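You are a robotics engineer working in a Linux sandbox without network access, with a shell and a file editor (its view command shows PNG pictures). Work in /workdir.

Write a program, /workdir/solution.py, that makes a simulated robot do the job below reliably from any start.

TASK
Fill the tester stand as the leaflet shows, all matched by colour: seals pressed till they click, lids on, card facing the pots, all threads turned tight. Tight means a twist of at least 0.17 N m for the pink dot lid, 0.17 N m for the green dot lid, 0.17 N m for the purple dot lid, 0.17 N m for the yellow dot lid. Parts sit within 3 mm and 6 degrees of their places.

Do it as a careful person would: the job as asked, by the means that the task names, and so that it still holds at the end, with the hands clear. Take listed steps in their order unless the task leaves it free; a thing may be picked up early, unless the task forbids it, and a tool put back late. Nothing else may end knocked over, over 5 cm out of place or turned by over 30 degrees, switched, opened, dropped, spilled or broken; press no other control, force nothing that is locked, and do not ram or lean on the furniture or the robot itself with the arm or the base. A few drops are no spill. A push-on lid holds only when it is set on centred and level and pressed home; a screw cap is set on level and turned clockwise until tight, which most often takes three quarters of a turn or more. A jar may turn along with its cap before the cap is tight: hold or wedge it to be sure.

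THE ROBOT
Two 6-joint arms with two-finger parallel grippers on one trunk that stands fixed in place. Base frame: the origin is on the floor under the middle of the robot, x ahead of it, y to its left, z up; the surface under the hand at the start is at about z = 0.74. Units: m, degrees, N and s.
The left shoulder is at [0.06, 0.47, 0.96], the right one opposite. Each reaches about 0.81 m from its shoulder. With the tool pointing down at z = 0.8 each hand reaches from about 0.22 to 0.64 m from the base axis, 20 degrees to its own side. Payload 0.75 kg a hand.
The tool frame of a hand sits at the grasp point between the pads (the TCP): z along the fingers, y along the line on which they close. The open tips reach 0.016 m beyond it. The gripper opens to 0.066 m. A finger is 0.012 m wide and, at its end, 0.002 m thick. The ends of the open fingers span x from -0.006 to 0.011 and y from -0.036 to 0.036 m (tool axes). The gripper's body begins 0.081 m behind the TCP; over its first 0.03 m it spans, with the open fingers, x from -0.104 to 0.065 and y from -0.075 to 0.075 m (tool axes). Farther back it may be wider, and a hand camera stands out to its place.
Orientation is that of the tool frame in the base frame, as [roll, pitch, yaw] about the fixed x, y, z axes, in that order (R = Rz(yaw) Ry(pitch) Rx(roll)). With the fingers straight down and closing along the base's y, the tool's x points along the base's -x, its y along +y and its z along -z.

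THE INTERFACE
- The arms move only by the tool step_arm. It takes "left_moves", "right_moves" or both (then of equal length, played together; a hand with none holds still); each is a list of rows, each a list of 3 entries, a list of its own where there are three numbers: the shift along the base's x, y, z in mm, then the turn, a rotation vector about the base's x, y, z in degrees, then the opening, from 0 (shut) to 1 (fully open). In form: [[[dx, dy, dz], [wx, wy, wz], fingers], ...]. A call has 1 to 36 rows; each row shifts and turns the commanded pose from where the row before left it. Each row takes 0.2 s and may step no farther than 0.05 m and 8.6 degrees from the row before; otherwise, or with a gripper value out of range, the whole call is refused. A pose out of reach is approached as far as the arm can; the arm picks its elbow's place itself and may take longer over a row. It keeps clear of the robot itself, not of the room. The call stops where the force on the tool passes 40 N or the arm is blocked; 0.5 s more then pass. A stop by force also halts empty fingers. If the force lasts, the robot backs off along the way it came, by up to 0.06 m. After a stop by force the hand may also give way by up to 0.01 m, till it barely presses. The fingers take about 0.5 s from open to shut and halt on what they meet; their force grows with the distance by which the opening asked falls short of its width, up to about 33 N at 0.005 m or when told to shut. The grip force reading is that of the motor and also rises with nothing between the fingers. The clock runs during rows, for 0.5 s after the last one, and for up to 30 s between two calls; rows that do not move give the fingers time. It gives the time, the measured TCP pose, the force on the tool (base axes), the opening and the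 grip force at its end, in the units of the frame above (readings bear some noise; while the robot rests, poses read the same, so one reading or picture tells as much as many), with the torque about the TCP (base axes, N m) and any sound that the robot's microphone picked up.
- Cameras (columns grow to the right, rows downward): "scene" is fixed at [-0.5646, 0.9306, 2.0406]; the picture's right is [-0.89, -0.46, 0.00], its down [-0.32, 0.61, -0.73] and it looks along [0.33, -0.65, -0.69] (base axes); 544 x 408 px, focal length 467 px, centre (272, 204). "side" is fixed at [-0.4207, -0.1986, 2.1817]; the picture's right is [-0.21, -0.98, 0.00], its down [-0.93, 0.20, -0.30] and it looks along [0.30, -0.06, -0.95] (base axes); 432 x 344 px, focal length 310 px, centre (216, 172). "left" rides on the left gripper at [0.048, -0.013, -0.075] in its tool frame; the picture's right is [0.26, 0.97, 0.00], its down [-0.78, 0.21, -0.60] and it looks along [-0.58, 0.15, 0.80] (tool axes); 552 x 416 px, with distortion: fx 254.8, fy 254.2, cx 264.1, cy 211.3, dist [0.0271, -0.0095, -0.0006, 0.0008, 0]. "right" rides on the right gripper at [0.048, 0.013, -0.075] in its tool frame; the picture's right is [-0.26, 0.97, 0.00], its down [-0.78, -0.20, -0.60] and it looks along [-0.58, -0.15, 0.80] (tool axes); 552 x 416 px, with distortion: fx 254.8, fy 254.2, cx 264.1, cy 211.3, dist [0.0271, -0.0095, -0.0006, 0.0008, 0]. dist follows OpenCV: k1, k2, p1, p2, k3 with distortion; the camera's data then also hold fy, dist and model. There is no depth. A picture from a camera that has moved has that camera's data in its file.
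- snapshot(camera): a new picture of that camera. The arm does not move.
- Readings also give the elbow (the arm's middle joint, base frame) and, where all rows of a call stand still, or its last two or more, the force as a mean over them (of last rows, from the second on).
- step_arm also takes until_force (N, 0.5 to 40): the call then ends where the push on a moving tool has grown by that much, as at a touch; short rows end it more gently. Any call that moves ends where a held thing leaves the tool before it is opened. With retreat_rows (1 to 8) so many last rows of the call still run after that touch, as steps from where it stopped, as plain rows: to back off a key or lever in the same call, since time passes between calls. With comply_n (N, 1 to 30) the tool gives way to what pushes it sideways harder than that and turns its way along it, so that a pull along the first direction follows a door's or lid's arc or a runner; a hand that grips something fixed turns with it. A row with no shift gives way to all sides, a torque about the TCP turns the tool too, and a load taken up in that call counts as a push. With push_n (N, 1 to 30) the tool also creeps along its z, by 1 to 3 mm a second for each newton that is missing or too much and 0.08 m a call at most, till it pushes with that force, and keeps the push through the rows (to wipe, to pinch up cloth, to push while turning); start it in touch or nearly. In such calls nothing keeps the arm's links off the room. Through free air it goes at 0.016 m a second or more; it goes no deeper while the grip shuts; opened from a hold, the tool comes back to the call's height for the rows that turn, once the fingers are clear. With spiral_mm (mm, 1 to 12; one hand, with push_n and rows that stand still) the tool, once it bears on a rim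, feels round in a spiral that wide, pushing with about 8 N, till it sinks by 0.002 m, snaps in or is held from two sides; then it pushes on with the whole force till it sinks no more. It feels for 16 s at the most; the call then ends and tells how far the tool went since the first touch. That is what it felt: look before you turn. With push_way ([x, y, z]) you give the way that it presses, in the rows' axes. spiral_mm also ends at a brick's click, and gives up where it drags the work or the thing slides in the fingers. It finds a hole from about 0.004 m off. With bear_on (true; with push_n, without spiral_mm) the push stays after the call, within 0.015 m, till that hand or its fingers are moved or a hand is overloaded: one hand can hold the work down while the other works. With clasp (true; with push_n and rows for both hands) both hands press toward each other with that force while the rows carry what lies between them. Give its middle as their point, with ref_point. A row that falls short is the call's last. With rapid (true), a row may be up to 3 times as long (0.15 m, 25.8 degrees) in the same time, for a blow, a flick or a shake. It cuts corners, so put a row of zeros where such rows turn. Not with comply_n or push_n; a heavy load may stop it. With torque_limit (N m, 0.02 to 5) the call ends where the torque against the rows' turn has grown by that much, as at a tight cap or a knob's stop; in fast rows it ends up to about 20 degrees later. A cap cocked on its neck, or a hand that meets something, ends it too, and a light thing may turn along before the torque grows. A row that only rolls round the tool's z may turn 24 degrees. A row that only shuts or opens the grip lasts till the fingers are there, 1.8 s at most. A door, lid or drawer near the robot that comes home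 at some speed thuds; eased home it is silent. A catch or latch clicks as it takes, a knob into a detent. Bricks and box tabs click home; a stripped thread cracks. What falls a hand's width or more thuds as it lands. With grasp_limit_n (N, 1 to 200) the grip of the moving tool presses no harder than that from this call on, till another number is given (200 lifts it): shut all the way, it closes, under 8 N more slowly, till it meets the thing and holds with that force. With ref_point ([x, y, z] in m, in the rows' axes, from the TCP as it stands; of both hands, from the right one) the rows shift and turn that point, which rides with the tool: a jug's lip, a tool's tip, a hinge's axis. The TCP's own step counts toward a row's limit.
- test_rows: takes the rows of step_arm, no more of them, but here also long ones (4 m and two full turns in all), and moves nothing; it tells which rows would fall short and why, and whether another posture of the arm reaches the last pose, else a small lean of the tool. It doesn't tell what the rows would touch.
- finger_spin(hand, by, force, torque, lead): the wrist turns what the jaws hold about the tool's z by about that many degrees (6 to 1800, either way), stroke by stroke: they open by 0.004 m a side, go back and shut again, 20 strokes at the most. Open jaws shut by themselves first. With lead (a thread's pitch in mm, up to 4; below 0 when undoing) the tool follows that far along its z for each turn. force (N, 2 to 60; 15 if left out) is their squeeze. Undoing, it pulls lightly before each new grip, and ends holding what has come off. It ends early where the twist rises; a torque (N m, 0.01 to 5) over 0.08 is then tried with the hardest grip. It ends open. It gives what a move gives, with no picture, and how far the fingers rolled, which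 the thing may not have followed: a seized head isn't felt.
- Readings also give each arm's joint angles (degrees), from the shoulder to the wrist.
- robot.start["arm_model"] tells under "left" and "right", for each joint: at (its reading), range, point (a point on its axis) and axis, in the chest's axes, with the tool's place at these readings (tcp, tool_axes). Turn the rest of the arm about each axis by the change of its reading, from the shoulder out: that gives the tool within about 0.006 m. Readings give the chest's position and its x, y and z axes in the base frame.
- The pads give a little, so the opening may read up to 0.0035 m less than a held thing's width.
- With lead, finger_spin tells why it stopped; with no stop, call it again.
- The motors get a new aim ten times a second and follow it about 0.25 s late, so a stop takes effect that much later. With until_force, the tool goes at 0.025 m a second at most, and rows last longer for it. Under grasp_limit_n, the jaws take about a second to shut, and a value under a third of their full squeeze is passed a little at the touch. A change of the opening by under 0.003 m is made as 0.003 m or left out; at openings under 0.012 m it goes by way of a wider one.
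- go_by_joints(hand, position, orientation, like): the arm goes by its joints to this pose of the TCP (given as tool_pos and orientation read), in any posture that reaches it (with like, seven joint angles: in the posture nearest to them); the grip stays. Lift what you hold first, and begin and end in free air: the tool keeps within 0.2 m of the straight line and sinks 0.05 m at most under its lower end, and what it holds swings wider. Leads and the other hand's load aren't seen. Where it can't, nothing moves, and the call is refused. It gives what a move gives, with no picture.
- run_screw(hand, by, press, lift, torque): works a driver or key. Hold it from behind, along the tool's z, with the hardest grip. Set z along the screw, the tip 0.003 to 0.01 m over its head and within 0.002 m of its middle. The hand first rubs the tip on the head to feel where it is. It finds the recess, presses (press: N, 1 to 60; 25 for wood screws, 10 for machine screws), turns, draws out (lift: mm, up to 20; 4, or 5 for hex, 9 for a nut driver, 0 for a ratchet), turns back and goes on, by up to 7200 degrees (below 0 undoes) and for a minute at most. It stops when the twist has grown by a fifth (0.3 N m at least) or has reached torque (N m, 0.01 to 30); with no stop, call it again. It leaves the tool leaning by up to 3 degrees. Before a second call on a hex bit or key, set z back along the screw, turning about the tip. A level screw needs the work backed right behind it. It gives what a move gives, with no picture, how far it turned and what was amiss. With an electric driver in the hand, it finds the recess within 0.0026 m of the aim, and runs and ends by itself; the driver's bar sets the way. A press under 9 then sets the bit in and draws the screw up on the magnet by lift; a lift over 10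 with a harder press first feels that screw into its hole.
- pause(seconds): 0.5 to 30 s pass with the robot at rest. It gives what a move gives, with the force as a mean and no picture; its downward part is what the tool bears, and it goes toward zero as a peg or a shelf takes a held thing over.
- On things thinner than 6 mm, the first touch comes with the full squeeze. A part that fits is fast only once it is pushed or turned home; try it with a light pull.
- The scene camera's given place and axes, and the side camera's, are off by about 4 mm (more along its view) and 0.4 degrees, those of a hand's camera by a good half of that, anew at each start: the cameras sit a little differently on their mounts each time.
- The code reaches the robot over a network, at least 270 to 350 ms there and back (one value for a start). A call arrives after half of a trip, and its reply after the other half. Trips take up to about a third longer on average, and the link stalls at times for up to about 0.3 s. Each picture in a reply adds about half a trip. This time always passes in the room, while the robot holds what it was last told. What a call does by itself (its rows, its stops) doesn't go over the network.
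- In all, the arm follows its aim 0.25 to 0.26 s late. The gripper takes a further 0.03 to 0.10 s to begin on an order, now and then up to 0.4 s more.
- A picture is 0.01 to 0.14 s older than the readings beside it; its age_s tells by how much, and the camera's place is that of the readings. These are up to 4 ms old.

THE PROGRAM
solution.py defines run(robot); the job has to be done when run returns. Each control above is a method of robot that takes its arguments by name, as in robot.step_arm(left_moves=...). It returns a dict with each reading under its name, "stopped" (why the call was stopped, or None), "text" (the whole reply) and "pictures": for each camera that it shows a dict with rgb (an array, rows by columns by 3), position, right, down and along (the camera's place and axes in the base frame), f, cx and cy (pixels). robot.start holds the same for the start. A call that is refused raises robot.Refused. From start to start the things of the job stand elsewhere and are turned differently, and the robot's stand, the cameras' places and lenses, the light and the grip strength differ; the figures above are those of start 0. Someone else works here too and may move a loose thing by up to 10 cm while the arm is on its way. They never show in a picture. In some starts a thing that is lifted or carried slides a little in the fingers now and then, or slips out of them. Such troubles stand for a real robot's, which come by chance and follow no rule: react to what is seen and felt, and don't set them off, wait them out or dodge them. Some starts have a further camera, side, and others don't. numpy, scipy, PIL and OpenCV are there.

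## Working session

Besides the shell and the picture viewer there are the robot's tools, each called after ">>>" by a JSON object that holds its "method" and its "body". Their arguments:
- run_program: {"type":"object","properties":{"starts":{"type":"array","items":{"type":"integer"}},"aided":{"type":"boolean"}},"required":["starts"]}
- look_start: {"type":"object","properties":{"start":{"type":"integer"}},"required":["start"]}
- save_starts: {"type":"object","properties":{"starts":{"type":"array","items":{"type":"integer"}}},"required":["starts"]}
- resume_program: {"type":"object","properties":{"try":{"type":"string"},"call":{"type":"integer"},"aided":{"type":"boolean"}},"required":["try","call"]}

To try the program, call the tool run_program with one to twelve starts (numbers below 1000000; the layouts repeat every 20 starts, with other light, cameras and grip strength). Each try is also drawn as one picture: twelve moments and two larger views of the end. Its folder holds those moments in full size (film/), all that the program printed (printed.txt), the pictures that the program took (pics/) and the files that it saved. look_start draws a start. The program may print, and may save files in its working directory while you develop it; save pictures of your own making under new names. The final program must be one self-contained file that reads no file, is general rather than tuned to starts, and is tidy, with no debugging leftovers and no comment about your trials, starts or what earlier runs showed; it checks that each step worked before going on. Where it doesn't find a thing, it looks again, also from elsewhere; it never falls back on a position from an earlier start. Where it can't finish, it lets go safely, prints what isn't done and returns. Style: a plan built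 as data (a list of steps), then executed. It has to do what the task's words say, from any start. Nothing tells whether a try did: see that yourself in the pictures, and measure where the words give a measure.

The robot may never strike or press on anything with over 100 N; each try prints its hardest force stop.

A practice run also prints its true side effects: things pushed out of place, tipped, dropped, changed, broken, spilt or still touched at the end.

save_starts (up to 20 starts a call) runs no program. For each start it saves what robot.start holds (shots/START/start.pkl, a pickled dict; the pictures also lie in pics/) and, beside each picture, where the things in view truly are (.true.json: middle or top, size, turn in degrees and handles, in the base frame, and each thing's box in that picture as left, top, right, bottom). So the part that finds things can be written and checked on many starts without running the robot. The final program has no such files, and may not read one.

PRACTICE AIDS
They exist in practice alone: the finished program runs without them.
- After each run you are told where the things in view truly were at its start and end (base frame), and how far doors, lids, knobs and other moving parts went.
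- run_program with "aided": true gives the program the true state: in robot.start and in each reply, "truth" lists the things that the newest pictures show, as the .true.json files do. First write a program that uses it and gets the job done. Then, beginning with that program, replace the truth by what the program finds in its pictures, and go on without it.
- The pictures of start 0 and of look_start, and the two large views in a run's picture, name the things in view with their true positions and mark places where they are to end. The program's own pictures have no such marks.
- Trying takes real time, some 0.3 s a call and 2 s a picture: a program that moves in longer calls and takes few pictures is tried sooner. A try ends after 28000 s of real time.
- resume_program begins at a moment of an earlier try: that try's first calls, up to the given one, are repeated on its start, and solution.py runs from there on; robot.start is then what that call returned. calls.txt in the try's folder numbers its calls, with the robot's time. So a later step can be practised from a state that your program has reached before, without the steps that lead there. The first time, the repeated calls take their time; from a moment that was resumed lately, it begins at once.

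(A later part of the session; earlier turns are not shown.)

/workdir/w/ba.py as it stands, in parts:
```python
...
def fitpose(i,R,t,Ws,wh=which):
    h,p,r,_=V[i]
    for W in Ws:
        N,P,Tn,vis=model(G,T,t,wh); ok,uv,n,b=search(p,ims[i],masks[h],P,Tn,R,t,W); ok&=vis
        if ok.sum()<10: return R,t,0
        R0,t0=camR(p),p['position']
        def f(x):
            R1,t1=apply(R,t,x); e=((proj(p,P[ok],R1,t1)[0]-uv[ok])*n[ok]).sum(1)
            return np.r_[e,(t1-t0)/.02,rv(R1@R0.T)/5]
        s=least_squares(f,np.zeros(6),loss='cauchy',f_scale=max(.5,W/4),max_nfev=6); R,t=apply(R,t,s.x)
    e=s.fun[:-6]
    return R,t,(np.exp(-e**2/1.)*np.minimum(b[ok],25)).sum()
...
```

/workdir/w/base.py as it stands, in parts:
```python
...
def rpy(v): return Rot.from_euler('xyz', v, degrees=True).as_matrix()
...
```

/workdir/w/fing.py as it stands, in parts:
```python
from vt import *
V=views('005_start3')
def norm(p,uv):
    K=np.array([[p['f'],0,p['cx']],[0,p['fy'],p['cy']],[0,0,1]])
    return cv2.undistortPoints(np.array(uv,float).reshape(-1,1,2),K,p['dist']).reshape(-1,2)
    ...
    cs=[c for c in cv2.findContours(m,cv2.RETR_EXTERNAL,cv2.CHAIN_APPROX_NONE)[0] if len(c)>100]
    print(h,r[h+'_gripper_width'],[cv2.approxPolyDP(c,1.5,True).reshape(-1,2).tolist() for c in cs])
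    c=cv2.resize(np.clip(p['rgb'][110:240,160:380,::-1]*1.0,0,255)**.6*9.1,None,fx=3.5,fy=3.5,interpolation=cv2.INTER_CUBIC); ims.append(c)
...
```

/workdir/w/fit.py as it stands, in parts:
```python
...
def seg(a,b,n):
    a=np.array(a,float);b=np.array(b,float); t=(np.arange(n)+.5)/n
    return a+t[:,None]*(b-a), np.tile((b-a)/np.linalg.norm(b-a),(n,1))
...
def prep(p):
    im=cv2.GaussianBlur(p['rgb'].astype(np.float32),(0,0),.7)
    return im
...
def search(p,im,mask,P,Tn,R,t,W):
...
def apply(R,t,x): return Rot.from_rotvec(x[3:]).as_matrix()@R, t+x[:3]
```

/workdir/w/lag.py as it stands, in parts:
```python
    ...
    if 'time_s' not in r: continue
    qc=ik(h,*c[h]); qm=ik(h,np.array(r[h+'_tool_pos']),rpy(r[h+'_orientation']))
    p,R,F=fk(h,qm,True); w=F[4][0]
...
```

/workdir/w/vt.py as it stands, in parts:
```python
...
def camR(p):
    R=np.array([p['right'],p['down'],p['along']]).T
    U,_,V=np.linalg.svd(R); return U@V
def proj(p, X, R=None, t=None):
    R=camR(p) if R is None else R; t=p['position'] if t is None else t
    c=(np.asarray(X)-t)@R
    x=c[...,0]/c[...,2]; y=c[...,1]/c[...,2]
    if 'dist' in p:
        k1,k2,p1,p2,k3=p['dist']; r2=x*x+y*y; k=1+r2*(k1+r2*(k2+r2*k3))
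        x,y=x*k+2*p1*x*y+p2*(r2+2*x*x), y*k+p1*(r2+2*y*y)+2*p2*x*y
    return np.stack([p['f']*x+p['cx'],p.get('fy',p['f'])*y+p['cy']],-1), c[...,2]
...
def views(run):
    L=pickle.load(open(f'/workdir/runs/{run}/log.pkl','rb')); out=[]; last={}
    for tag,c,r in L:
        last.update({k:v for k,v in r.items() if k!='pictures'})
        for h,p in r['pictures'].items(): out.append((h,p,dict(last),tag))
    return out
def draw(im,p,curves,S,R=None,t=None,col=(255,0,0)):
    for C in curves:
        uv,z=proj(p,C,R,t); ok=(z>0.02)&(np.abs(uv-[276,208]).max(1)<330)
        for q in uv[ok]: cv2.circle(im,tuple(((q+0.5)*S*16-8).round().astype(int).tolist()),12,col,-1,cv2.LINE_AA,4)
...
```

View /workdir/w/a.png

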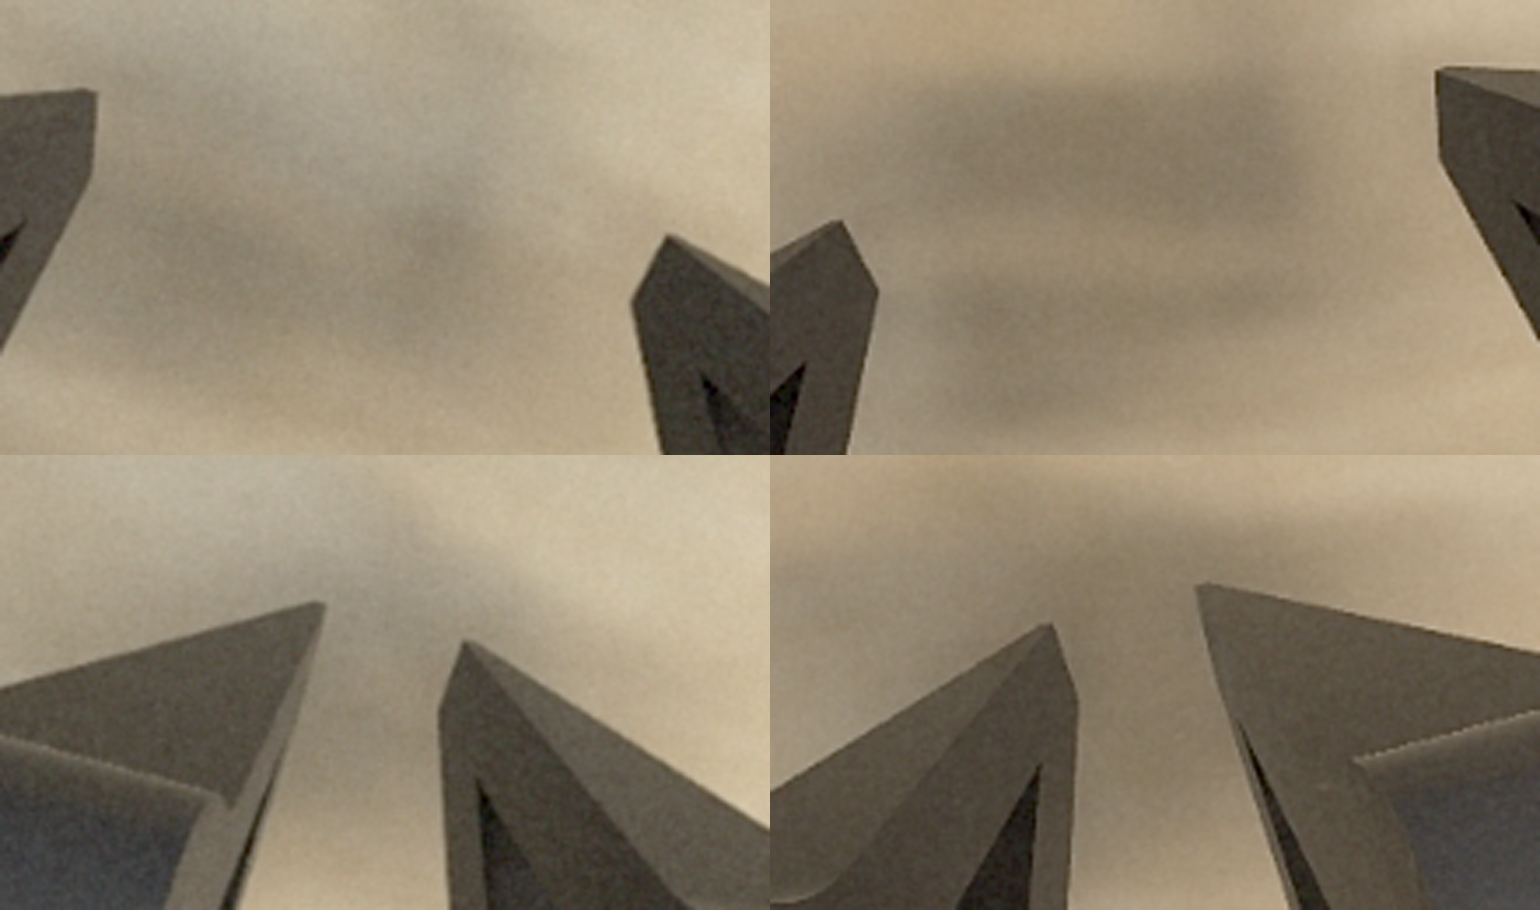

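```bash
cd /workdir/w; cat > fing2.py <<'EOF'
from fit import *
from scipy.optimize import least_squares
def nominal(h):
    s=-1 if h=='left' else 1
    r=np.array([-s*.2561,.9666,0]); a=np.array([-.5774,-s*.153,.802]); r/=np.linalg.norm(r); a-=r*(a@r); a/=np.linalg.norm(a)
    return np.array([r,np.cross(a,r),a]).T, np.array([.048,s*.013,-.075])
items=[]; mounts={'left':[],'right':[]}
for s in range(20):
    d=pickle.load(open(f'/workdir/shots/{s}/start.pkl','rb'))
    for h in ('left','right'):
        p=d['pictures'][h]; items.append(((s,h),p,d[h+'_gripper_width']))
        R=rpy(d[h+'_orientation']); mounts[h].append(np.r_[(p['position']-d[h+'_tool_pos'])@R*1000,(R.T@camR(p)).T.ravel()])
        if h=='left' and s<6: print(s,p['rgb'].shape,p['f'],p['cx'],p['cy'],p['dist'],mounts[h][-1][:3])
for h in mounts: print(np.mean(mounts[h],0),np.std(mounts[h],0))
for h,p,r,_ in views('005_start3')[:10]:
    if r[h+'_gripper_width']>.03: items.append(((3,h),p,r[h+'_gripper_width']))
keys=sorted(set(i[0] for i in items))
F=np.array([.006,-.006,.016,.0015,.45,.45,-.1,0.0])
def fmodel(F,w):
    x1,x0,zt,th,rxs,rys,bxs,gap=F; P=[];T=[]
    for s in (-1,1):
        y=s*(w/2+gap)
        for a,b,n in (([x1,y+s*th,zt],[x1+rxs*.022,y+s*(th+rys*.022),zt-.022],14),([x1-.0015,y,zt],[x0+.0015,y,zt],8),([x0,y,zt-.002*0],[x0+bxs*.04,y,zt-.04],16)):
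            p,t=seg(a,b,n); P.append(p);T.append(t)
    return np.vstack(P),np.vstack(T)
X={k:np.zeros(6) for k in keys}; zero=np.zeros((416,552),np.uint8)
IM=[np.log(prep(p)+15)*100 for k,p,w in items]
# coarse: tip corners by hand for the first guess of the slopes
p=items[6][1]; R,t=nominal('left')
def res(F,x,k,p,w,obs):
    ok,uv,n=obs; P,T=fmodel(F,w); return ((proj(p,P[ok],*apply(*nominal(k[1]),x))[0]-uv[ok])*n[ok]).sum(1)
# hand-picked silhouettes of start 3, left
pts={.0659:[[(187,136),(100,143)],[(187,138),(186,161)],[(186,161),(157,214)],[(351,177),(420,214)],[(351,177),(340,195)],[(340,195),(344,214)]],
     .0331:[[(230,147),(138,163)],[(230,147),(227,170)],[(227,170),(210,214)],[(312,168),(391,214)],[(312,168),(304,187)],[(304,187),(307,214)]]}
def f0(v):
    Fv=F.copy(); Fv[4:7]=v[3:]; e=[]
    for w,L in pts.items():
        uv=proj(p,fmodel(Fv,w)[0],R,t+v[:3])[0]; i=0
        for (a,b),n in zip(L,(14,8,16)*2):
            a=np.array(a);d=np.array(b)-a; nn=np.array([d[1],-d[0]])/np.linalg.norm(d); e+=list((uv[i:i+n]-a)@nn); i+=n
    return e
s=least_squares(f0,np.r_[0,0,0,F[4:7]]); print(s.x,np.abs(s.fun).max()); F[4:7]=s.x[3:]
for i,(k,p,w) in enumerate(items):
    if i>=40: continue
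    P,T=fmodel(F,w); R,t=nominal(k[1]); best=None
    g=np.hypot(cv2.Sobel(IM[i].mean(2),-1,1,0),cv2.Sobel(IM[i].mean(2),-1,0,1)); g=cv2.GaussianBlur(np.minimum(g,150),(0,0),1.5)
    D=np.stack(np.meshgrid(*[np.arange(-7,7.1,.7)/1000]*3),-1).reshape(-1,1,3)
    uv=proj(p,P[None]-D,R,t)[0].astype(np.float32); sc=cv2.remap(g,uv[...,0],uv[...,1],cv2.INTER_LINEAR).mean(1); X[k][:3]=D[sc.argmax(),0]
for it in range(4):
    obs=[]
    for (k,p,w),im in zip(items,IM):
        P,T=fmodel(F,w); ok,uv,n,b=search(p,im,zero,P,T,*apply(*nominal(k[1]),X[k]),3 if it<2 else 2); obs.append((ok&(b>15),uv,n))
    def f(v):
        Fv=v[:8]; x=v[8:].reshape(-1,6)
        return np.concatenate([res(Fv,x[keys.index(k)],k,p,w,o) for (k,p,w),o in zip(items,obs)]+[(x/[.003,.003,.003,.004,.004,.004]).ravel()*.3])
    s=least_squares(f,np.r_[F,np.concatenate([X[k] for k in keys])],loss='cauchy',f_scale=.3,x_scale='jac',max_nfev=8)
    F=s.x[:8]; X={k:s.x[8+6*i:14+6*i] for i,k in enumerate(keys)}; print(F.round(5).tolist(),np.median(np.abs(s.fun)))
A=np.array([X[k] for k in keys]); A=A*np.r_[[1000]*3,[57.3]*3]
for k,a in list(zip(keys,A))[:8]: print(k,a.round(2))
print(A[::2].mean(0),A[1::2].mean(0),A.std(0))
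pickle.dump((F,X),open('fing.pkl','wb'))
EOF
time python3 fing2.py
```

```text
0 (416, 552, 3) 254.8 264.1 211.3 [ 0.0271 -0.0095 -0.0006  0.0008  0.    ] [ 47.8678 -12.925  -75.0827]
1 (416, 552, 3) 254.8 264.1 211.3 [ 0.0271 -0.0095 -0.0006  0.0008  0.    ] [ 47.7631 -12.6644 -74.5544]
2 (416, 552, 3) 254.8 264.1 211.3 [ 0.0271 -0.0095 -0.0006  0.0008  0.    ] [ 47.9205 -12.1807 -74.6621]
3 (416, 552, 3) 254.8 264.1 211.3 [ 0.0271 -0.0095 -0.0006  0.0008  0.    ] [ 47.6963 -12.3313 -74.6918]
4 (416, 552, 3) 254.8 264.1 211.3 [ 0.0271 -0.0095 -0.0006  0.0008  0.    ] [ 47.6938 -12.6332 -74.5976]
5 (416, 552, 3) 254.8 264.1 211.3 [ 0.0271 -0.0095 -0.0006  0.0008  0.    ] [ 47.4089 -12.4353 -74.993 ]
[ 47.7372 -12.549  -74.7238   0.2561   0.9667   0.0001  -0.7756   0.2056  -0.5968  -0.5769   0.1527   0.8024] [0.1629 0.1914 0.1805 0.0009 0.0002 0.0008 0.0007 0.001  0.0009 0.0009 0.0008 0.0007]
[ 47.7599  12.3876 -74.8734  -0.2561   0.9666  -0.      -0.7756  -0.2055  -0.5968  -0.5769  -0.1529   0.8024] [0.9495 0.9688 0.1608 0.0006 0.0002 0.0009 0.0005 0.0007 0.0007 0.0008 0.0007 0.0005]
[-0.0017 -0.0006 -0.0009  0.2047  0.3667 -0.0579] 7.60235402014416
[0.00589, -0.00492, 0.01599, 0.00119, 0.21462, 0.39377, -0.08549, 2e-05] 0.2397606190470069
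[0.00589, -0.00486, 0.016, 0.00118, 0.21466, 0.3933, -0.08576, 2e-05] 0.2339194535844983
[0.00589, -0.00485, 0.016, 0.00118, 0.21466, 0.39325, -0.08575, 2e-05] 0.21786911904239448
[0.00587, -0.00444, 0.01607, 0.00103, 0.21638, 0.38805, -0.09667, 1e-05] 0.15991969332251446
(0, 'left') [-2.08  1.35  2.04  0.34  0.01 -0.21]
(0, 'right') [-6.7  -1.2   2.11  0.12  0.01  0.09]
(1, 'left') [-1.62 -0.44 -0.92  0.55  0.02 -0.18]
(1, 'right') [-5.59  1.1   3.51 -0.32  0.08  0.06]
(2, 'left') [-1.76  2.5  -0.62  0.3   0.01 -0.4 ]
(2, 'right') [-2.08 -1.99  5.3  -0.15  0.01  0.31]
(3, 'left') [-1.92 -0.65 -1.65  0.35  0.05 -0.09]
(3, 'right') [-4.25 -1.51  0.45 -0.11 -0.03  0.12]
[-2.405   1.4717 -0.3451  0.2225 -0.005  -0.0957] [-3.6992 -0.4943  1.255  -0.1876 -0.0031  0.102 ] [1.8746 1.6063 2.8719 0.2675 0.0612 0.1782]
real	0m45.544s
user	0m48.303s
sys	0m0.816s
```

```bash
cd /workdir/w; python3 - <<'EOF'
src=open('fing2.py').read()
head=src[:src.index('# hand-picked')].replace("if h=='left' and s<6","if 0").replace("for h in mounts: print","for h in []: print")
tail='''
F,X=pickle.load(open('fing.pkl','rb'))
for it in range(6):
    obs=[];Js=[];es=[]
    for (k,p,w),im in zip(items,IM):
        P,T=fmodel(F,w); ok,uv,n,b=search(p,im,zero,P,T,*apply(*nominal(k[1]),X[k]),3 if it<3 else 2); o=(ok&(b>15),uv,n); obs.append(o)
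        e=res(F,X[k],k,p,w,o); J=np.zeros((len(e),8+6*len(keys))); i=8+6*keys.index(k)
        for j in range(8): J[:,j]=(res(F+np.eye(8)[j]*1e-6,X[k],k,p,w,o)-e)/1e-6
        for j in range(6): J[:,i+j]=(res(F,X[k]+np.eye(6)[j]*1e-6,k,p,w,o)-e)/1e-6
        Js.append(J);es.append(e)
    J=np.vstack(Js);e=np.concatenate(es); x0=np.r_[F*0,np.concatenate([X[k] for k in keys])]; pw=np.r_[np.ones(8)*1e-3,np.tile((.5/np.array([.002,.002,.002,.004,.004,.004]))**2,len(keys))]
    x=np.zeros(len(x0))
    for k in range(8):
        w=1/(1+((e+J@x)/.4)**2); x=-np.linalg.solve(J.T@(J*w[:,None])+np.diag(pw),J.T@(w*e)+pw*x0)
    F=F+x[:8]; X={k:X[k]+x[8+6*i:14+6*i] for i,k in enumerate(keys)}; print(F.round(5).tolist(),np.median(np.abs(e)))
A=np.array([X[k] for k in keys]); A=A*np.r_[[1000]*3,[57.3]*3]
for k,a in list(zip(keys,A))[:8]: print(k,a.round(2))
print(A[::2].mean(0),A[1::2].mean(0),A.std(0))
E=np.full((len(items),76),np.nan)
for i,((k,p,w),o) in enumerate(zip(items,obs)): E[i,o[0]]=res(F,X[k],k,p,w,o)
np.set_printoptions(precision=1)
print(np.nanmedian(E[0:40:2],0).reshape(2,-1)); print(np.nanmedian(E[1:40:2],0).reshape(2,-1)); print(E[42].reshape(2,-1))
pickle.dump((F,X),open('fing.pkl','wb'))
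ims=[]
for i in (40,42,43,45):
    k,p,w=items[i]; im=cv2.resize(p['rgb'][:,:,::-1],None,fx=3,fy=3,interpolation=cv2.INTER_CUBIC); draw(im,p,[fmodel(F,w)[0]],3,*apply(*nominal(k[1]),X[k]),(0,255,0)); ims.append(im[330:780,400:1200])
cv2.imwrite('a.png',np.vstack([np.hstack(ims[:2]),np.hstack(ims[2:])]))
'''
open('fing3.py','w').write(head+tail)
EOF
python3 fing3.py
```

```text
[0.00909, -0.00133, 0.01571, 0.00048, 0.23169, 0.3349, -0.10872, 6e-05] 0.1870872452837588
[0.00903, -0.00152, 0.01605, 0.00011, 0.23254, 0.33682, -0.112, 0.00018] 0.16647996008236998
[0.00905, -0.00161, 0.0162, -0.0002, 0.23233, 0.3394, -0.11427, 0.00024] 0.17978331446480358
[0.00911, -0.00138, 0.01573, 0.0002, 0.23144, 0.34688, -0.10798, 9e-05] 0.1699376255259502
[0.0091, -0.00127, 0.01554, 0.00058, 0.22964, 0.34762, -0.1053, 2e-05] 0.15903575718221713
[0.00911, -0.00119, 0.01543, 0.00073, 0.22739, 0.35372, -0.1044, -2e-05] 0.15574564039560412
(0, 'left') [ 0.97  1.39  1.38  0.37  0.07 -0.25]
(0, 'right') [-4.1  -1.02  1.15 -0.07 -0.22  0.22]
(1, 'left') [ 1.39 -0.38 -1.63  0.59  0.12 -0.2 ]
(1, 'right') [-2.42  0.72  2.82 -0.53  0.1   0.02]
(2, 'left') [ 1.42  2.46 -1.04  0.27 -0.06 -0.43]
(2, 'right') [ 0.9  -1.98  4.72 -0.15  0.1   0.34]
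(3, 'left') [ 1.36  0.38 -2.54  0.89  0.02  0.09]
(3, 'right') [-0.87 -2.1  -0.13 -0.4  -0.17  0.01]
[ 0.5799  1.4294 -0.605   0.2592  0.0099 -0.1674] [-0.5799 -0.6964  0.605  -0.3369 -0.0103  0.1102] [1.8268 1.5115 2.7487 0.3713 0.0924 0.2003]
[[-0.2  0.1  0.   0.  -0.   0.   0.  -0.  -0.  -0.1  0.1 -0.  -0.  -0.1 -0.1 -0.1 -0.1 -0.2 -0.2 -0.1 -0.1 -0.3  0.1  0.1  0.1  0.1  0.1  0.1  0.1  0.1  0.1
  -0.   0.   0.1  0.1  0.   0.1  0. ]
 [ 0.3  0.1  0.  -0.1 -0.1 -0.  -0.  -0.   0.   0.  -0.  -0.   0.   0.  -0.  -0.1 -0.  -0.1 -0.1 -0.1 -0.1 -0.  -0.5 -0.3  0.1  0.3  0.7  1.1  1.4  1.9  2.
   2.1  nan  nan  nan  nan  nan  nan]]
[[-0.1  0.   0.1  0.1  0.1  0.1  0.   0.   0.   0.  -0.   0.  -0.  -0.1  0.   0.1  0.1  0.1  0.   0.1  0.1  0.1  0.7  0.3 -0.1 -0.5 -0.8 -1.2 -1.6 -1.8 -2.1
  -2.1  nan  nan  nan  nan  nan  nan]
 [ 0.3  0.  -0.1 -0.   0.   0.  -0.  -0.   0.  -0.   0.   0.1  0.1  0.1  0.1  0.1  0.2  0.2  0.3  0.1  0.1  0.2 -0.  -0.  -0.1 -0.  -0.  -0.  -0.  -0.  -0.1
  -0.1 -0.1 -0.1 -0.2 -0.  -0.2 -0.2]]
[[-0.3  0.1  0.4  0.3  0.3  0.4  0.5  0.4  0.7  0.5  0.8  0.4  0.4  0.5 -0.3 -0.5 -0.3 -0.5 -0.1 -0.5 -0.7 -0.8 -0.4 -0.3  0.4  0.5  1.4  1.4  2.   2.1  nan
   nan  nan  nan  nan  nan  nan  nan]
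 [ 0.6  0.2 -0.   0.3 -0.1 -0.2 -0.1 -0.2 -0.3 -0.1 -0.2 -0.  -0.3 -0.3  0.   0.1 -0.  -0.   0.1  0.1  0.2 -0.1 -0.4 -0.4 -0.2 -0.4 -0.2 -0.3 -0.   0.  -0.2
   0.  -0.2  0.   0.1  0.2  0.4  0.4]]/workdir/w/fing3.py:53: RuntimeWarning: All-NaN slice encountered
  print(np.nanmedian(E[0:40:2],0).reshape(2,-1)); print(np.nanmedian(E[1:40:2],0).reshape(2,-1)); print(E[42].reshape(2,-1))
```

View /workdir/w/a.png

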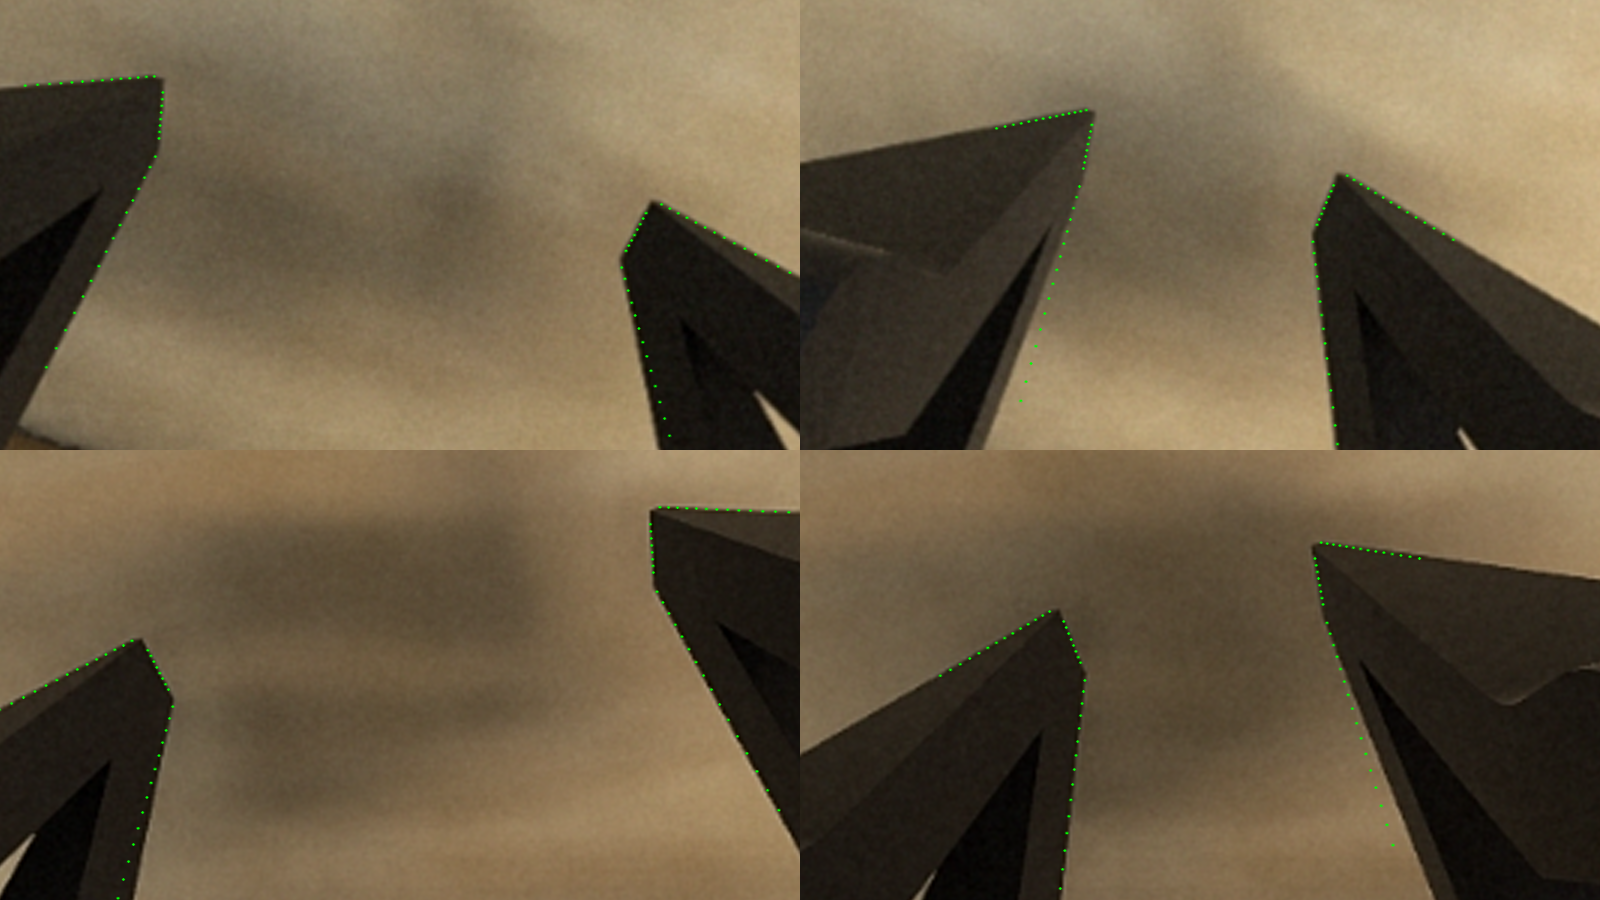

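```bash
cd /workdir/w; python3 - <<'EOF'
s=open('fing3.py').read()
s=s.replace("x1,x0,zt,th,rxs,rys,bxs,gap=F","x1,x0,zt,th,rxs,rys,bxs,gap,bys=F").replace("[x0+bxs*.04,y,zt-.04]","[x0+bxs*.04,y+s*bys*.04,zt-.04]")
s=s.replace("F,X=pickle.load(open('fing.pkl','rb'))","F,X=pickle.load(open('fing.pkl','rb')); F=np.r_[F[:6],-.2,0,.05] if len(F)==8 else F")
s=s.replace("8+6*","9+6*").replace("range(8): J[:,j]","range(9): J[:,j]").replace("np.eye(8)","np.eye(9)").replace("np.ones(8)","np.ones(9)").replace("x[:8]","x[:9]").replace("14+6*i","15+6*i").replace("for it in range(6)","for it in range(10)").replace("3 if it<3","5 if it<5")
open('fing3.py','w').write(s)
EOF
python3 fing3.py
```

```text
[0.00876, -0.00052, 0.01477, 0.00283, 0.21386, 0.39874, -0.33891, -0.00023, 0.09335] 0.27687741815798816
[0.00866, -0.00055, 0.01485, 0.00309, 0.2109, 0.40406, -0.35889, -0.0002, 0.0986] 0.1498210132108734
[0.00869, -0.00055, 0.01486, 0.00299, 0.21137, 0.40197, -0.35666, -0.0002, 0.09726] 0.10377898067134661
[0.00867, -0.00055, 0.01486, 0.00306, 0.21164, 0.4012, -0.35708, -0.0002, 0.09749] 0.10204914957188144
[0.00868, -0.00056, 0.01488, 0.00298, 0.2114, 0.40234, -0.35658, -0.0002, 0.09737] 0.10042946040538633
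[0.00868, -0.00054, 0.01486, 0.00301, 0.21061, 0.40457, -0.35723, -0.0002, 0.09752] 0.09979491308248487
[0.00869, -0.00055, 0.01487, 0.003, 0.21125, 0.40224, -0.35697, -0.0002, 0.09744] 0.099478237330342
[0.00869, -0.00054, 0.01486, 0.00301, 0.21083, 0.40339, -0.35744, -0.0002, 0.0977] 0.09928702562967436
[0.00868, -0.00055, 0.01486, 0.00302, 0.21183, 0.40075, -0.35666, -0.0002, 0.09735] 0.09734013676564927
[0.0087, -0.00055, 0.01487, 0.00297, 0.21069, 0.40385, -0.35703, -0.0002, 0.09746] 0.09887447953143368
(0, 'left') [ 0.97  0.76  1.55 -0.02  0.05 -0.2 ]
(0, 'right') [-4.1  -0.87  0.94  0.09 -0.24  0.11]
(1, 'left') [ 1.41 -1.37 -1.46  0.05  0.08 -0.23]
(1, 'right') [-2.2   1.41  2.88 -0.1  -0.08 -0.01]
(2, 'left') [ 1.5   2.39 -1.07  0.16 -0.1  -0.27]
(2, 'right') [ 1.06 -1.73  4.75  0.07  0.03  0.24]
(3, 'left') [ 1.33 -0.98 -2.25  0.13  0.04  0.02]
(3, 'right') [-1.13 -1.5  -0.17 -0.03 -0.01 -0.01]
[ 0.5513  0.9693 -0.5868 -0.0361  0.03   -0.0928] [-0.5513 -0.1964  0.5868 -0.0232 -0.0307  0.0448] [1.8408 1.4362 2.7072 0.1297 0.0998 0.147 ]
[[ 0.1  0.   0.   0.   0.   0.  -0.   0.1  0.   0.1  0.   0.  -0.   0.   0.   0.1  0.   0.   0.  -0.  -0.  -0.1  0.1 -0.  -0.  -0.   0.   0.  -0.  -0.1 -0.
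  -0.   0.   0.  -0.  -0.  -0.   0. ]
 [ 0.1  0.1  0.  -0.   0.   0.   0.1  0.   0.   0.   0.   0.   0.   0.   0.   0.   0.   0.  -0.   0.   0.   0.  -0.   0.  -0.  -0.  -0.   0.  -0.1  0.   0.
  -0.  -0.  -0.1 -0.   0.1 -0.1 -0.1]]
[[-0.  -0.  -0.1  0.  -0.  -0.   0.  -0.   0.  -0.   0.  -0.   0.  -0.  -0.  -0.  -0.1 -0.   0.1  0.   0.  -0.   0.   0.  -0.   0.   0.  -0.  -0.   0.   0.
   0.  -0.   0.  -0.  -0.  -0.1 -0.2]
 [ 0.   0.   0.  -0.1 -0.  -0.  -0.1 -0.1  0.  -0.  -0.   0.   0.   0.  -0.1 -0.  -0.1 -0.1 -0.  -0.1 -0.   0.   0.1  0.   0.1  0.1  0.   0.  -0.1  0.  -0.1
  -0.1 -0.   0.   0.  -0.   0.1  0.1]]
[[-0.3 -0.1 -0.  -0.3 -0.1 -0.   0.  -0.3 -0.  -0.3 -0.1 -0.1 -0.3  0.1  0.1  0.4  0.1  0.3  0.4  0.  -0.2 -0.4 -0.  -0.  -0.   0.2  0.   0.   0.1  0.   0.1
   0.4  0.2  0.3  0.2  0.4  0.5  0.3]
 [ 0.1 -0.   0.2 -0.   0.1  0.1 -0.   0.   0.3  0.3  0.1  0.3  0.1  0.2 -0.   0.1  0.3  0.2  0.1  0.3  0.1  0.  -0.1  0.  -0.  -0.1  0.  -0.1 -0.  -0.  -0.2
  -0.3 -0.1 -0.1 -0.2 -0.4 -0.3 -0.4]]
```

```bash
cd /workdir/w; cat > lib.py <<'EOF'
import numpy as np, cv2, time, pickle
from scipy.spatial.transform import Rotation as Rot
from scipy.optimize import least_squares
np.set_printoptions(precision=4, suppress=True, linewidth=200)
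DOWN = np.diag([-1.0, 1.0, -1.0])
def rvm(v): return Rot.from_rotvec(v, degrees=True).as_matrix()
def rz(a): return rvm([0,0,a])
def ry(a): return rvm([0,a,0])
def rx(a): return rvm([a,0,0])
def rpy(v): return Rot.from_euler('xyz', v, degrees=True).as_matrix()
def rv(R): return Rot.from_matrix(R).as_rotvec(degrees=True)
SH={'left':np.array([.06,.47,.96]),'right':np.array([.06,-.47,.96])}
L1=np.hypot(.3,.06); A1=np.degrees(np.arctan2(.06,.3)); L2=.3; L3=.2
def fk(h,q,frames=False):
    R0=rz(q[0]); R1=R0@ry(q[1]); e=SH[h]+R1@[.06,0,.3]; R2=R1@ry(q[2]); w=e+R2@[0,0,L2]
    R3=R2@rz(q[3]); R4=R3@ry(q[4]); R5=R4@rz(q[5]); p=w+R5@[0,0,L3]
    if frames: return p,R5,[(SH[h],R0[:,2]),(SH[h],R0[:,1]),(e,R1[:,1]),(e,R2[:,2]),(w,R3[:,1]),(w,R4[:,2])]
    return p,R5
def ik(h,p,R):
    w=p-L3*R[:,2]-SH[h]; az=np.degrees(np.arctan2(w[1],w[0])); r=np.hypot(w[0],w[1]); d=np.linalg.norm(w)
    if d>L1+L2: return None
    a=np.degrees(np.arctan2(r,w[2])); b=np.degrees(np.arccos((L1*L1+d*d-L2*L2)/(2*L1*d))); c=np.degrees(np.arccos((L2*L2+d*d-L1*L1)/(2*L2*d)))
    q1=a-b-A1; q2=a+c-q1
    M=(rz(az)@ry(q1+q2)).T@R
    q4=np.degrees(np.arccos(np.clip(M[2,2],-1,1))); q3=np.degrees(np.arctan2(M[1,2],M[0,2])); q5=np.degrees(np.arctan2(M[2,1],-M[2,0]))
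    return np.array([az,q1,q2,q3,q4,q5])
def jac(h,q):
    p,R,F=fk(h,q,True)
    return np.array([np.r_[np.cross(a,p-o),a] for o,a in F]).T
def camR(p):
    U,_,V=np.linalg.svd(np.array([p['right'],p['down'],p['along']]).T); return U@V
def proj(p, X, R=None, t=None):
    R=camR(p) if R is None else R; t=p['position'] if t is None else t
    c=(np.asarray(X)-t)@R
    x=c[...,0]/c[...,2]; y=c[...,1]/c[...,2]
    if 'dist' in p:
        k1,k2,p1,p2,k3=p['dist']; r2=np.minimum(x*x+y*y,3); k=1+r2*(k1+r2*(k2+r2*k3))
        x,y=x*k+2*p1*x*y+p2*(r2+2*x*x), y*k+p1*(r2+2*y*y)+2*p2*x*y
    return np.stack([p['f']*x+p['cx'],p.get('fy',p['f'])*y+p['cy']],-1), c[...,2]
def nominal(h):
    s=-1 if h=='left' else 1
    r=np.array([-s*.2561,.9666,0]); a=np.array([-.5769,-s*.1528,.8024]); r/=np.linalg.norm(r); a-=r*(a@r); a/=np.linalg.norm(a)
    return np.array([r,np.cross(a,r),a]).T, np.array([.04775,s*.0125,-.0748])
PLAY=np.array([.3,.72,.48,.1,.15,.35])
STIFF=np.array([43,265,227,10,37,10.4])*np.pi/180
class Bot:
    def __init__(s, robot):
        s.r=robot; s.last=dict(robot.start); s.log=[]
        s.arms={h:Arm(s,h) for h in SH}
    def take(s, rep, tag=''):
        s.last.update(rep); s.log.append((tag,{h:fk(h,a.aim) for h,a in s.arms.items()},rep)); return rep
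    def snap(s,c,tag=''): return s.take(s.r.snapshot(camera=c),tag)['pictures'][c]
    def save(s): pickle.dump(s.log, open('log.pkl','wb'))
    def T(s,n):
        for t in s.last.get('truth',[]): s.__dict__.setdefault('tr',{})[t['name']]=t
        return s.tr[n]
    def ts(s,*ns): return ' '.join('%s %s y%d t%d %s|'%(n.split()[-1],s.T(n)['centre'],s.T(n)['yaw'],s.T(n)['tilt'],{k:v for k,v in s.T(n).items() if k not in ('name','centre','size','yaw','tilt','foot_top_z','box')} or '') for n in ns)
class Arm:
    def __init__(s,b,h):
        s.b=b; s.h=h; s.aim=s.q(); s.sag=np.zeros(6); s.dir=np.zeros(6); s.g=1.0; s.load=np.zeros(6)
    def pose(s): return np.array(s.b.last[s.h+'_tool_pos']), rpy(s.b.last[s.h+'_orientation'])
    def q(s): return ik(s.h,*s.pose())
    def force(s): return np.array(s.b.last.get(s.h+'_wrist_force'))
    def send(s,aims,gs=None,still=0,**kw):
        rows=[]; p,R=fk(s.h,s.aim); gs=gs or [s.g]*len(aims)
        for a,g in zip(list(aims)+[aims[-1]]*still,gs+[gs[-1]]*still):
            p1,R1=fk(s.h,a); rows.append([((p1-p)*1000).tolist(),rv(R1@R.T).tolist(),g]); p,R=p1,R1
        s.aim=aims[-1].copy(); s.g=gs[-1]
        r=s.b.take(s.b.r.step_arm(**{s.h+'_moves':rows},**kw))
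        if r['stopped'] or 'short by' in r['text']:
            print('  !!',r['stopped'],[l for l in r['text'].split('\n') if 'short by' in l]); s.aim=s.q(); s.load*=0
        for l in r['text'].split('\n'):
            if not l.startswith(('left','right','time_s','chest')): print('  >>',l)
        return r
    def go(s,p=None,R=None,g=None,step=.04,learn=True,F=None,dq=8,**kw):
        p0,R0=s.pose(); p=p0 if p is None else np.array(p,float); R=R0 if R is None else R
        if g is not None: s.g=g
        w=rv(R@R0.T); n=int(max(1,np.ceil(np.linalg.norm(p-p0)/step),np.ceil(np.linalg.norm(w)/(dq-1)))); q0=qp=s.q(); aims=[]
        s.dir=np.clip((s.aim-q0-s.sag-s.load)/PLAY,-1,1); l0=s.load.copy()
        for k in range(1,n+1):
            q=ik(s.h,p0+(p-p0)*k/n,rvm(w*k/n)@R0); d=q-qp
            if F is not None: s.load=l0+(jac(s.h,q).T@np.r_[F,0,0,0][:6]/STIFF-l0)*k/n
            mv=np.abs(d)>.03; s.dir=np.where(mv,np.sign(d),s.dir); qp=np.where(mv,q,qp)
            aims.append(q+s.sag+PLAY*s.dir+s.load)
        r=s.send(aims,**kw)
        if learn and not r['stopped']:
            q1=s.q(); mv=np.abs(q1-q0)>.25; s.sag=np.where(mv,s.aim-q1-PLAY*s.dir-s.load,s.sag)
        return r
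    def fine(s,p,R,n=4,tol=.0004):
        for i in range(n):
            e=np.linalg.norm(s.pose()[0]-p)
            if e<tol and np.linalg.norm(rv(R@s.pose()[1].T))<.3: break
            s.go(p,R,step=.02,still=1)
            print('   fine',((s.pose()[0]-p)*1000).round(1),rv(s.pose()[1]@R.T).round(1),s.sag.round(2))
    def grip(s,g,still=4,**kw):
        s.g=g; r=s.send([s.aim],still=still,**kw); return r[s.h+'_gripper_width'],r[s.h+'_finger_force']
EOF
cat > devfit.py <<'EOF'
G=dict(top=.018,wy=-.0075,wr=.025,wd=.007,pitch=.074,ty=-.045,tw=.018,th=.006,pr=.021,pi=.01875,ph=.042,pb=.0233,sr=.021,sz=.0065,dr=.0169)
def seg(a,b,n):
    a=np.array(a,float);b=np.array(b,float); t=(np.arange(n)+.5)/n
    return a+t[:,None]*(b-a), np.tile((b-a)/np.linalg.norm(b-a),(n,1))
def ring(c,r,n=40):
    a=np.arange(n)*2*np.pi/n; d=np.stack([np.cos(a),np.sin(a),0*a],1)
    return np.array(c)+r*d, np.stack([-d[:,1],d[:,0],0*a],1)
def tmodel(T,cam):
    out=[]
    def add(PT,R=np.eye(3),o=0,vis=None):
        P=PT[0]@R.T+o; Tn=PT[1]@R.T; f=((P-cam)*np.cross(Tn,[0,0,1])).sum(1)/np.linalg.norm(P-cam,axis=1)
        k=np.ones(len(P),bool) if vis is None else vis(f); out.append((P[k],Tn[k]))
    for n,t in T.items():
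        c=np.array(t['centre'],float); z0,z1=t['foot_top_z']
        if n.endswith('pot'):
            add(ring([c[0],c[1],z1],G['pr']),vis=lambda f:f>.15); add(ring([c[0],c[1],z1],G['pi']),vis=lambda f:f<-.1)
        if 'seal' in n: add(ring([c[0],c[1],z0+G['sz']],G['sr']))
        if 'dot' in n: add(ring([c[0],c[1],z1],G['dr']))
        if 'stand' in n:
            R=rz(t['yaw']); o=np.array([c[0],c[1],.74]); z=G['top']
            for k in np.array([-1.5,-.5,.5,1.5])*G['pitch']:
                add(ring([k,G['wy'],z],G['wr']),R,o,lambda f:f>.3)
                x0,x1,y0,y1=k-G['tw'],k+G['tw'],G['ty']-G['th'],G['ty']+G['th']
                for a,b,m in (((x0,y0),(x1,y0),10),((x1,y0),(x1,y1),4),((x1,y1),(x0,y1),10),((x0,y1),(x0,y0),4)): add(seg([*a,z],[*b,z],m),R,o)
    return np.vstack([o[0] for o in out]),np.vstack([o[1] for o in out])
def search(p,im,mask,P,Tn,R,t,W):
    uv,z=proj(p,P,R,t); uv2,_=proj(p,P+Tn*1e-4,R,t); d=uv2-uv; d/=np.linalg.norm(d,axis=1,keepdims=True)+1e-12
    n=np.stack([d[:,1],-d[:,0]],1); s=np.arange(-W-1,W+1.01,.5)
    ok=(z>.03)&(z<.45)&(uv[:,0]>W+2)&(uv[:,0]<549-W)&(uv[:,1]>W+2)&(uv[:,1]<413-W)
    uv=np.where(ok[:,None],uv,100); n=np.where(ok[:,None],n,0)
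    Q=(uv[:,None]+s[None,:,None]*n[:,None]).astype(np.float32)
    pr=cv2.remap(im,Q[...,0],Q[...,1],cv2.INTER_LINEAR); ok&=~cv2.remap(mask,Q[...,0],Q[...,1],cv2.INTER_NEAREST).any(1)
    g=np.linalg.norm(pr[:,2:]-pr[:,:-2],axis=2); s=s[1:-1]
    pk=(g[:,1:-1]>=g[:,2:])&(g[:,1:-1]>g[:,:-2])
    k=((g[:,1:-1]*pk)*np.exp(-.5*(s[1:-1]/W)**2)).argmax(1)+1; i=np.arange(len(k))
    a,b,c=g[i,k-1],g[i,k],g[i,k+1]; off=s[k]+.25*(a-c)/np.minimum(a-2*b+c,-1e-6)
    ok&=pk[i,k-1]&(b>5)
    return ok,uv+np.clip(off,-W,W)[:,None]*n,n,b
def apply(R,t,x): return Rot.from_rotvec(x[3:]).as_matrix()@R, t+x[:3]
def fmask(p,mount,w):
    m=np.zeros((416,552),np.uint8)
    for s in (-1,1):
        y=s*w/2
        P=np.array([[.0095,y-s*.001,.016],[-.001,y-s*.001,.016],[.0095,y+s*.004,.016],[.022,y+s*.025,-.04],[-.022,y+s*.004,-.04],[-.022,y+s*.03,-.04],[.02,y,-.035]])
        cv2.fillConvexPoly(m,cv2.convexHull(proj(p,P,*mount)[0].astype(np.int32)),1)
    return m
def truefit(p,T,mask,R0,t0,tries=10):
    im=cv2.GaussianBlur(p['rgb'].astype(np.float32),(0,0),.7); rng=np.random.default_rng(0); best=None; P,Tn=tmodel(T,t0)
    for k in range(tries):
        R,t=apply(R0,t0,np.r_[rng.normal(0,.003,3),rng.normal(0,.02,3)]*(k>0))
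        for W in (12,9,6,4,3,2):
            ok,uv,n,b=search(p,im,mask,P,Tn,R,t,W)
            def f(x):
                R1,t1=apply(R,t,x); return np.r_[((proj(p,P[ok],R1,t1)[0]-uv[ok])*n[ok]).sum(1),(t1-t0)/.01,rv(R1@R0.T)/3]
            s=least_squares(f,np.zeros(6),loss='cauchy',f_scale=max(.5,W/4),max_nfev=5); R,t=apply(R,t,s.x)
        sc=(np.exp(-s.fun[:-6]**2)*np.minimum(b[ok],25)).sum()
        if best is None or sc>best[2]: best=(R,t,sc)
    return best
EOF
python3 -c "
import pickle,numpy as np
F,X=pickle.load(open('fing.pkl','rb'))
for s in (10,):
  for h in ('left','right'): print(s,h,X[(s,h)].round(5).tolist())"
cat > mk.sh <<'EOF'
#!/bin/bash
cd /workdir/w; cat lib.py devfit.py "$@" > ../solution.py
EOF
cat > e3h.py <<'EOF'
class Dev:
    def __init__(s,robot,X):
        s.b=Bot(robot); s.L=s.b.arms['left']; s.R=s.b.arms['right']; s.b.T('tester stand') if 'truth' in robot.start and robot.start['time_s']==0 else None
        s.mount={}; s.E={h:(np.eye(3),np.zeros(3)) for h in SH}
        for h in SH:
            R,t=nominal(h); s.mount[h]=apply(R,np.array([.048,np.sign(t[1])*.013,-.075])-[.00025,0,-.0002],np.array(X[h]))
    def look(s,a,skip=(),tries=10):
        b=s.b; p=b.snap(a.h); b.T(b.last['truth'][0]['name']); Rn,tn=nominal(a.h); Rr=camR(p)@Rn.T; pr=p['position']-Rr@tn
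        Rm,tm=s.mount[a.h]; dR,dp=s.E[a.h]
        R,t,sc=truefit(p,{n:t for n,t in b.tr.items() if n not in skip},fmask(p,s.mount[a.h],b.last[a.h+'_gripper_width']),dR@Rr@Rm,pr+dp+dR@Rr@tm,tries)
        Rt=R@Rm.T; pt=t-Rt@tm; s.E[a.h]=(Rt@Rr.T,pt-pr); print('look',a.h,'tcp',pt,'err',((pt-pr)*1000).round(1),rv(Rt@Rr.T).round(1),int(sc))
    def rd(s,a,p,R): return np.array(p)-s.E[a.h][1], s.E[a.h][0].T@R
    def true(s,a): p,R=a.pose(); return p+s.E[a.h][1], s.E[a.h][0]@R
    def go(s,a,p,R,**kw): return a.go(*s.rd(a,p,R),**kw)
    def fine(s,a,p,R,**kw): a.fine(*s.rd(a,p,R),**kw)
    def st(s,a,*n): print('  tcp',s.true(a)[0],'tilt',s.true(a)[1][:2,2]*57.3,'F',s.b.last[a.h+'_wrist_force'],s.b.last[a.h+'_torque'],'w',s.b.last[a.h+'_gripper_width'],s.b.ts(*n))
    def well(s,k):
        t=s.b.T('tester stand'); return np.r_[t['centre'][:2],0]+rz(t['yaw'])@[(k-1.5)*.074,G['wy'],0]
def Z(p,z): return np.array([p[0],p[1],z])
EOF
```

```text
10 left [0.00149, 0.00116, -0.00033, 0.00199, -0.00032, -0.00407]
10 right [-0.00212, -0.0018, 0.00483, -0.00026, 0.00026, 0.00212]
```

```bash
cd /workdir/w; cat > e3.py <<'EOF'
X10={'left':[0.00149, 0.00116, -0.00033, 0.00199, -0.00032, -0.00407],'right':[-0.00212, -0.0018, 0.00483, -0.00026, 0.00026, 0.00212]}
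def run(robot):
    d=Dev(robot,X10); b=d.b; L,R=d.L,d.R
    c=np.array(b.T('yellow pot')['centre']); Rt=DOWN; off=Rt@[-.003,0,0]
    d.go(L,Z(c,.86),Rt); d.look(L); d.fine(L,Z(c+off,.815),Rt); d.look(L,tries=1); d.fine(L,Z(c+off,.812),Rt)
    d.go(L,Z(c+off,.778),Rt,step=.008,still=1); d.st(L,'yellow pot')
    print(L.grip(0,grasp_limit_n=15)); d.st(L,'yellow pot')
    d.go(L,Z(c+off,.85),Rt,step=.02); d.st(L,'yellow pot')
    w=d.well(3); Rt=rz(-79)@DOWN; off=Rt@[-.003,0,0]
    d.go(L,Z(w+off,.83),Rt); d.look(L,['yellow pot']); d.fine(L,Z(w+off,.80),Rt); d.look(L,['yellow pot'],1); d.st(L,'yellow pot'); print('well',w)
    tgt=Z(w+off,.797)
    for i in range(2):
        d.fine(L,tgt,Rt); d.st(L,'yellow pot'); tgt=d.true(L)[0]+Z(w-b.T('yellow pot')['centre'],0)
    for z in (.794,.791,.788,.785,.782,.779):
        d.go(L,Z(tgt,z),Rt,step=.002,learn=False); d.st(L,'yellow pot','tester stand')
    L.grip(1); d.st(L,'yellow pot'); b.snap('left')
    d.go(L,Z(tgt,.88),Rt); d.go(L,[.33,.25,.98],DOWN); d.st(L,'yellow pot','tester stand')
    # seal
    c=np.array(b.T('yellow seal')['centre']); Rt=DOWN; off=Rt@[-.004,0,0]
    d.go(R,Z(c,.84),Rt,g=.5); d.look(R); d.fine(R,Z(c+off,.79),Rt); d.look(R,tries=1); d.fine(R,Z(c+off,.785),Rt)
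    d.go(R,Z(c+off,.7685),Rt,step=.004,still=1); d.st(R,'yellow seal')
    print(R.grip(0)); d.st(R,'yellow seal'); b.snap('right')
    d.go(R,Z(c+off,.85),Rt,step=.02); d.st(R,'yellow seal')
    w=np.array(b.T('yellow pot')['centre']); Rt=rz(45)@DOWN; off=Rt@[-.004,0,0]
    d.go(R,Z(w+off,.85),Rt); b.snap('right'); tgt=Z(w+off,.828)
    for i in range(3):
        d.fine(R,tgt,Rt); d.st(R,'yellow seal','yellow pot'); tgt=Z(d.true(R)[0]+w-b.T('yellow seal')['centre'],.828)
    b.snap('right'); b.save()
EOF
./mk.sh e3h.py e3.py
```

```text
(no output)
```

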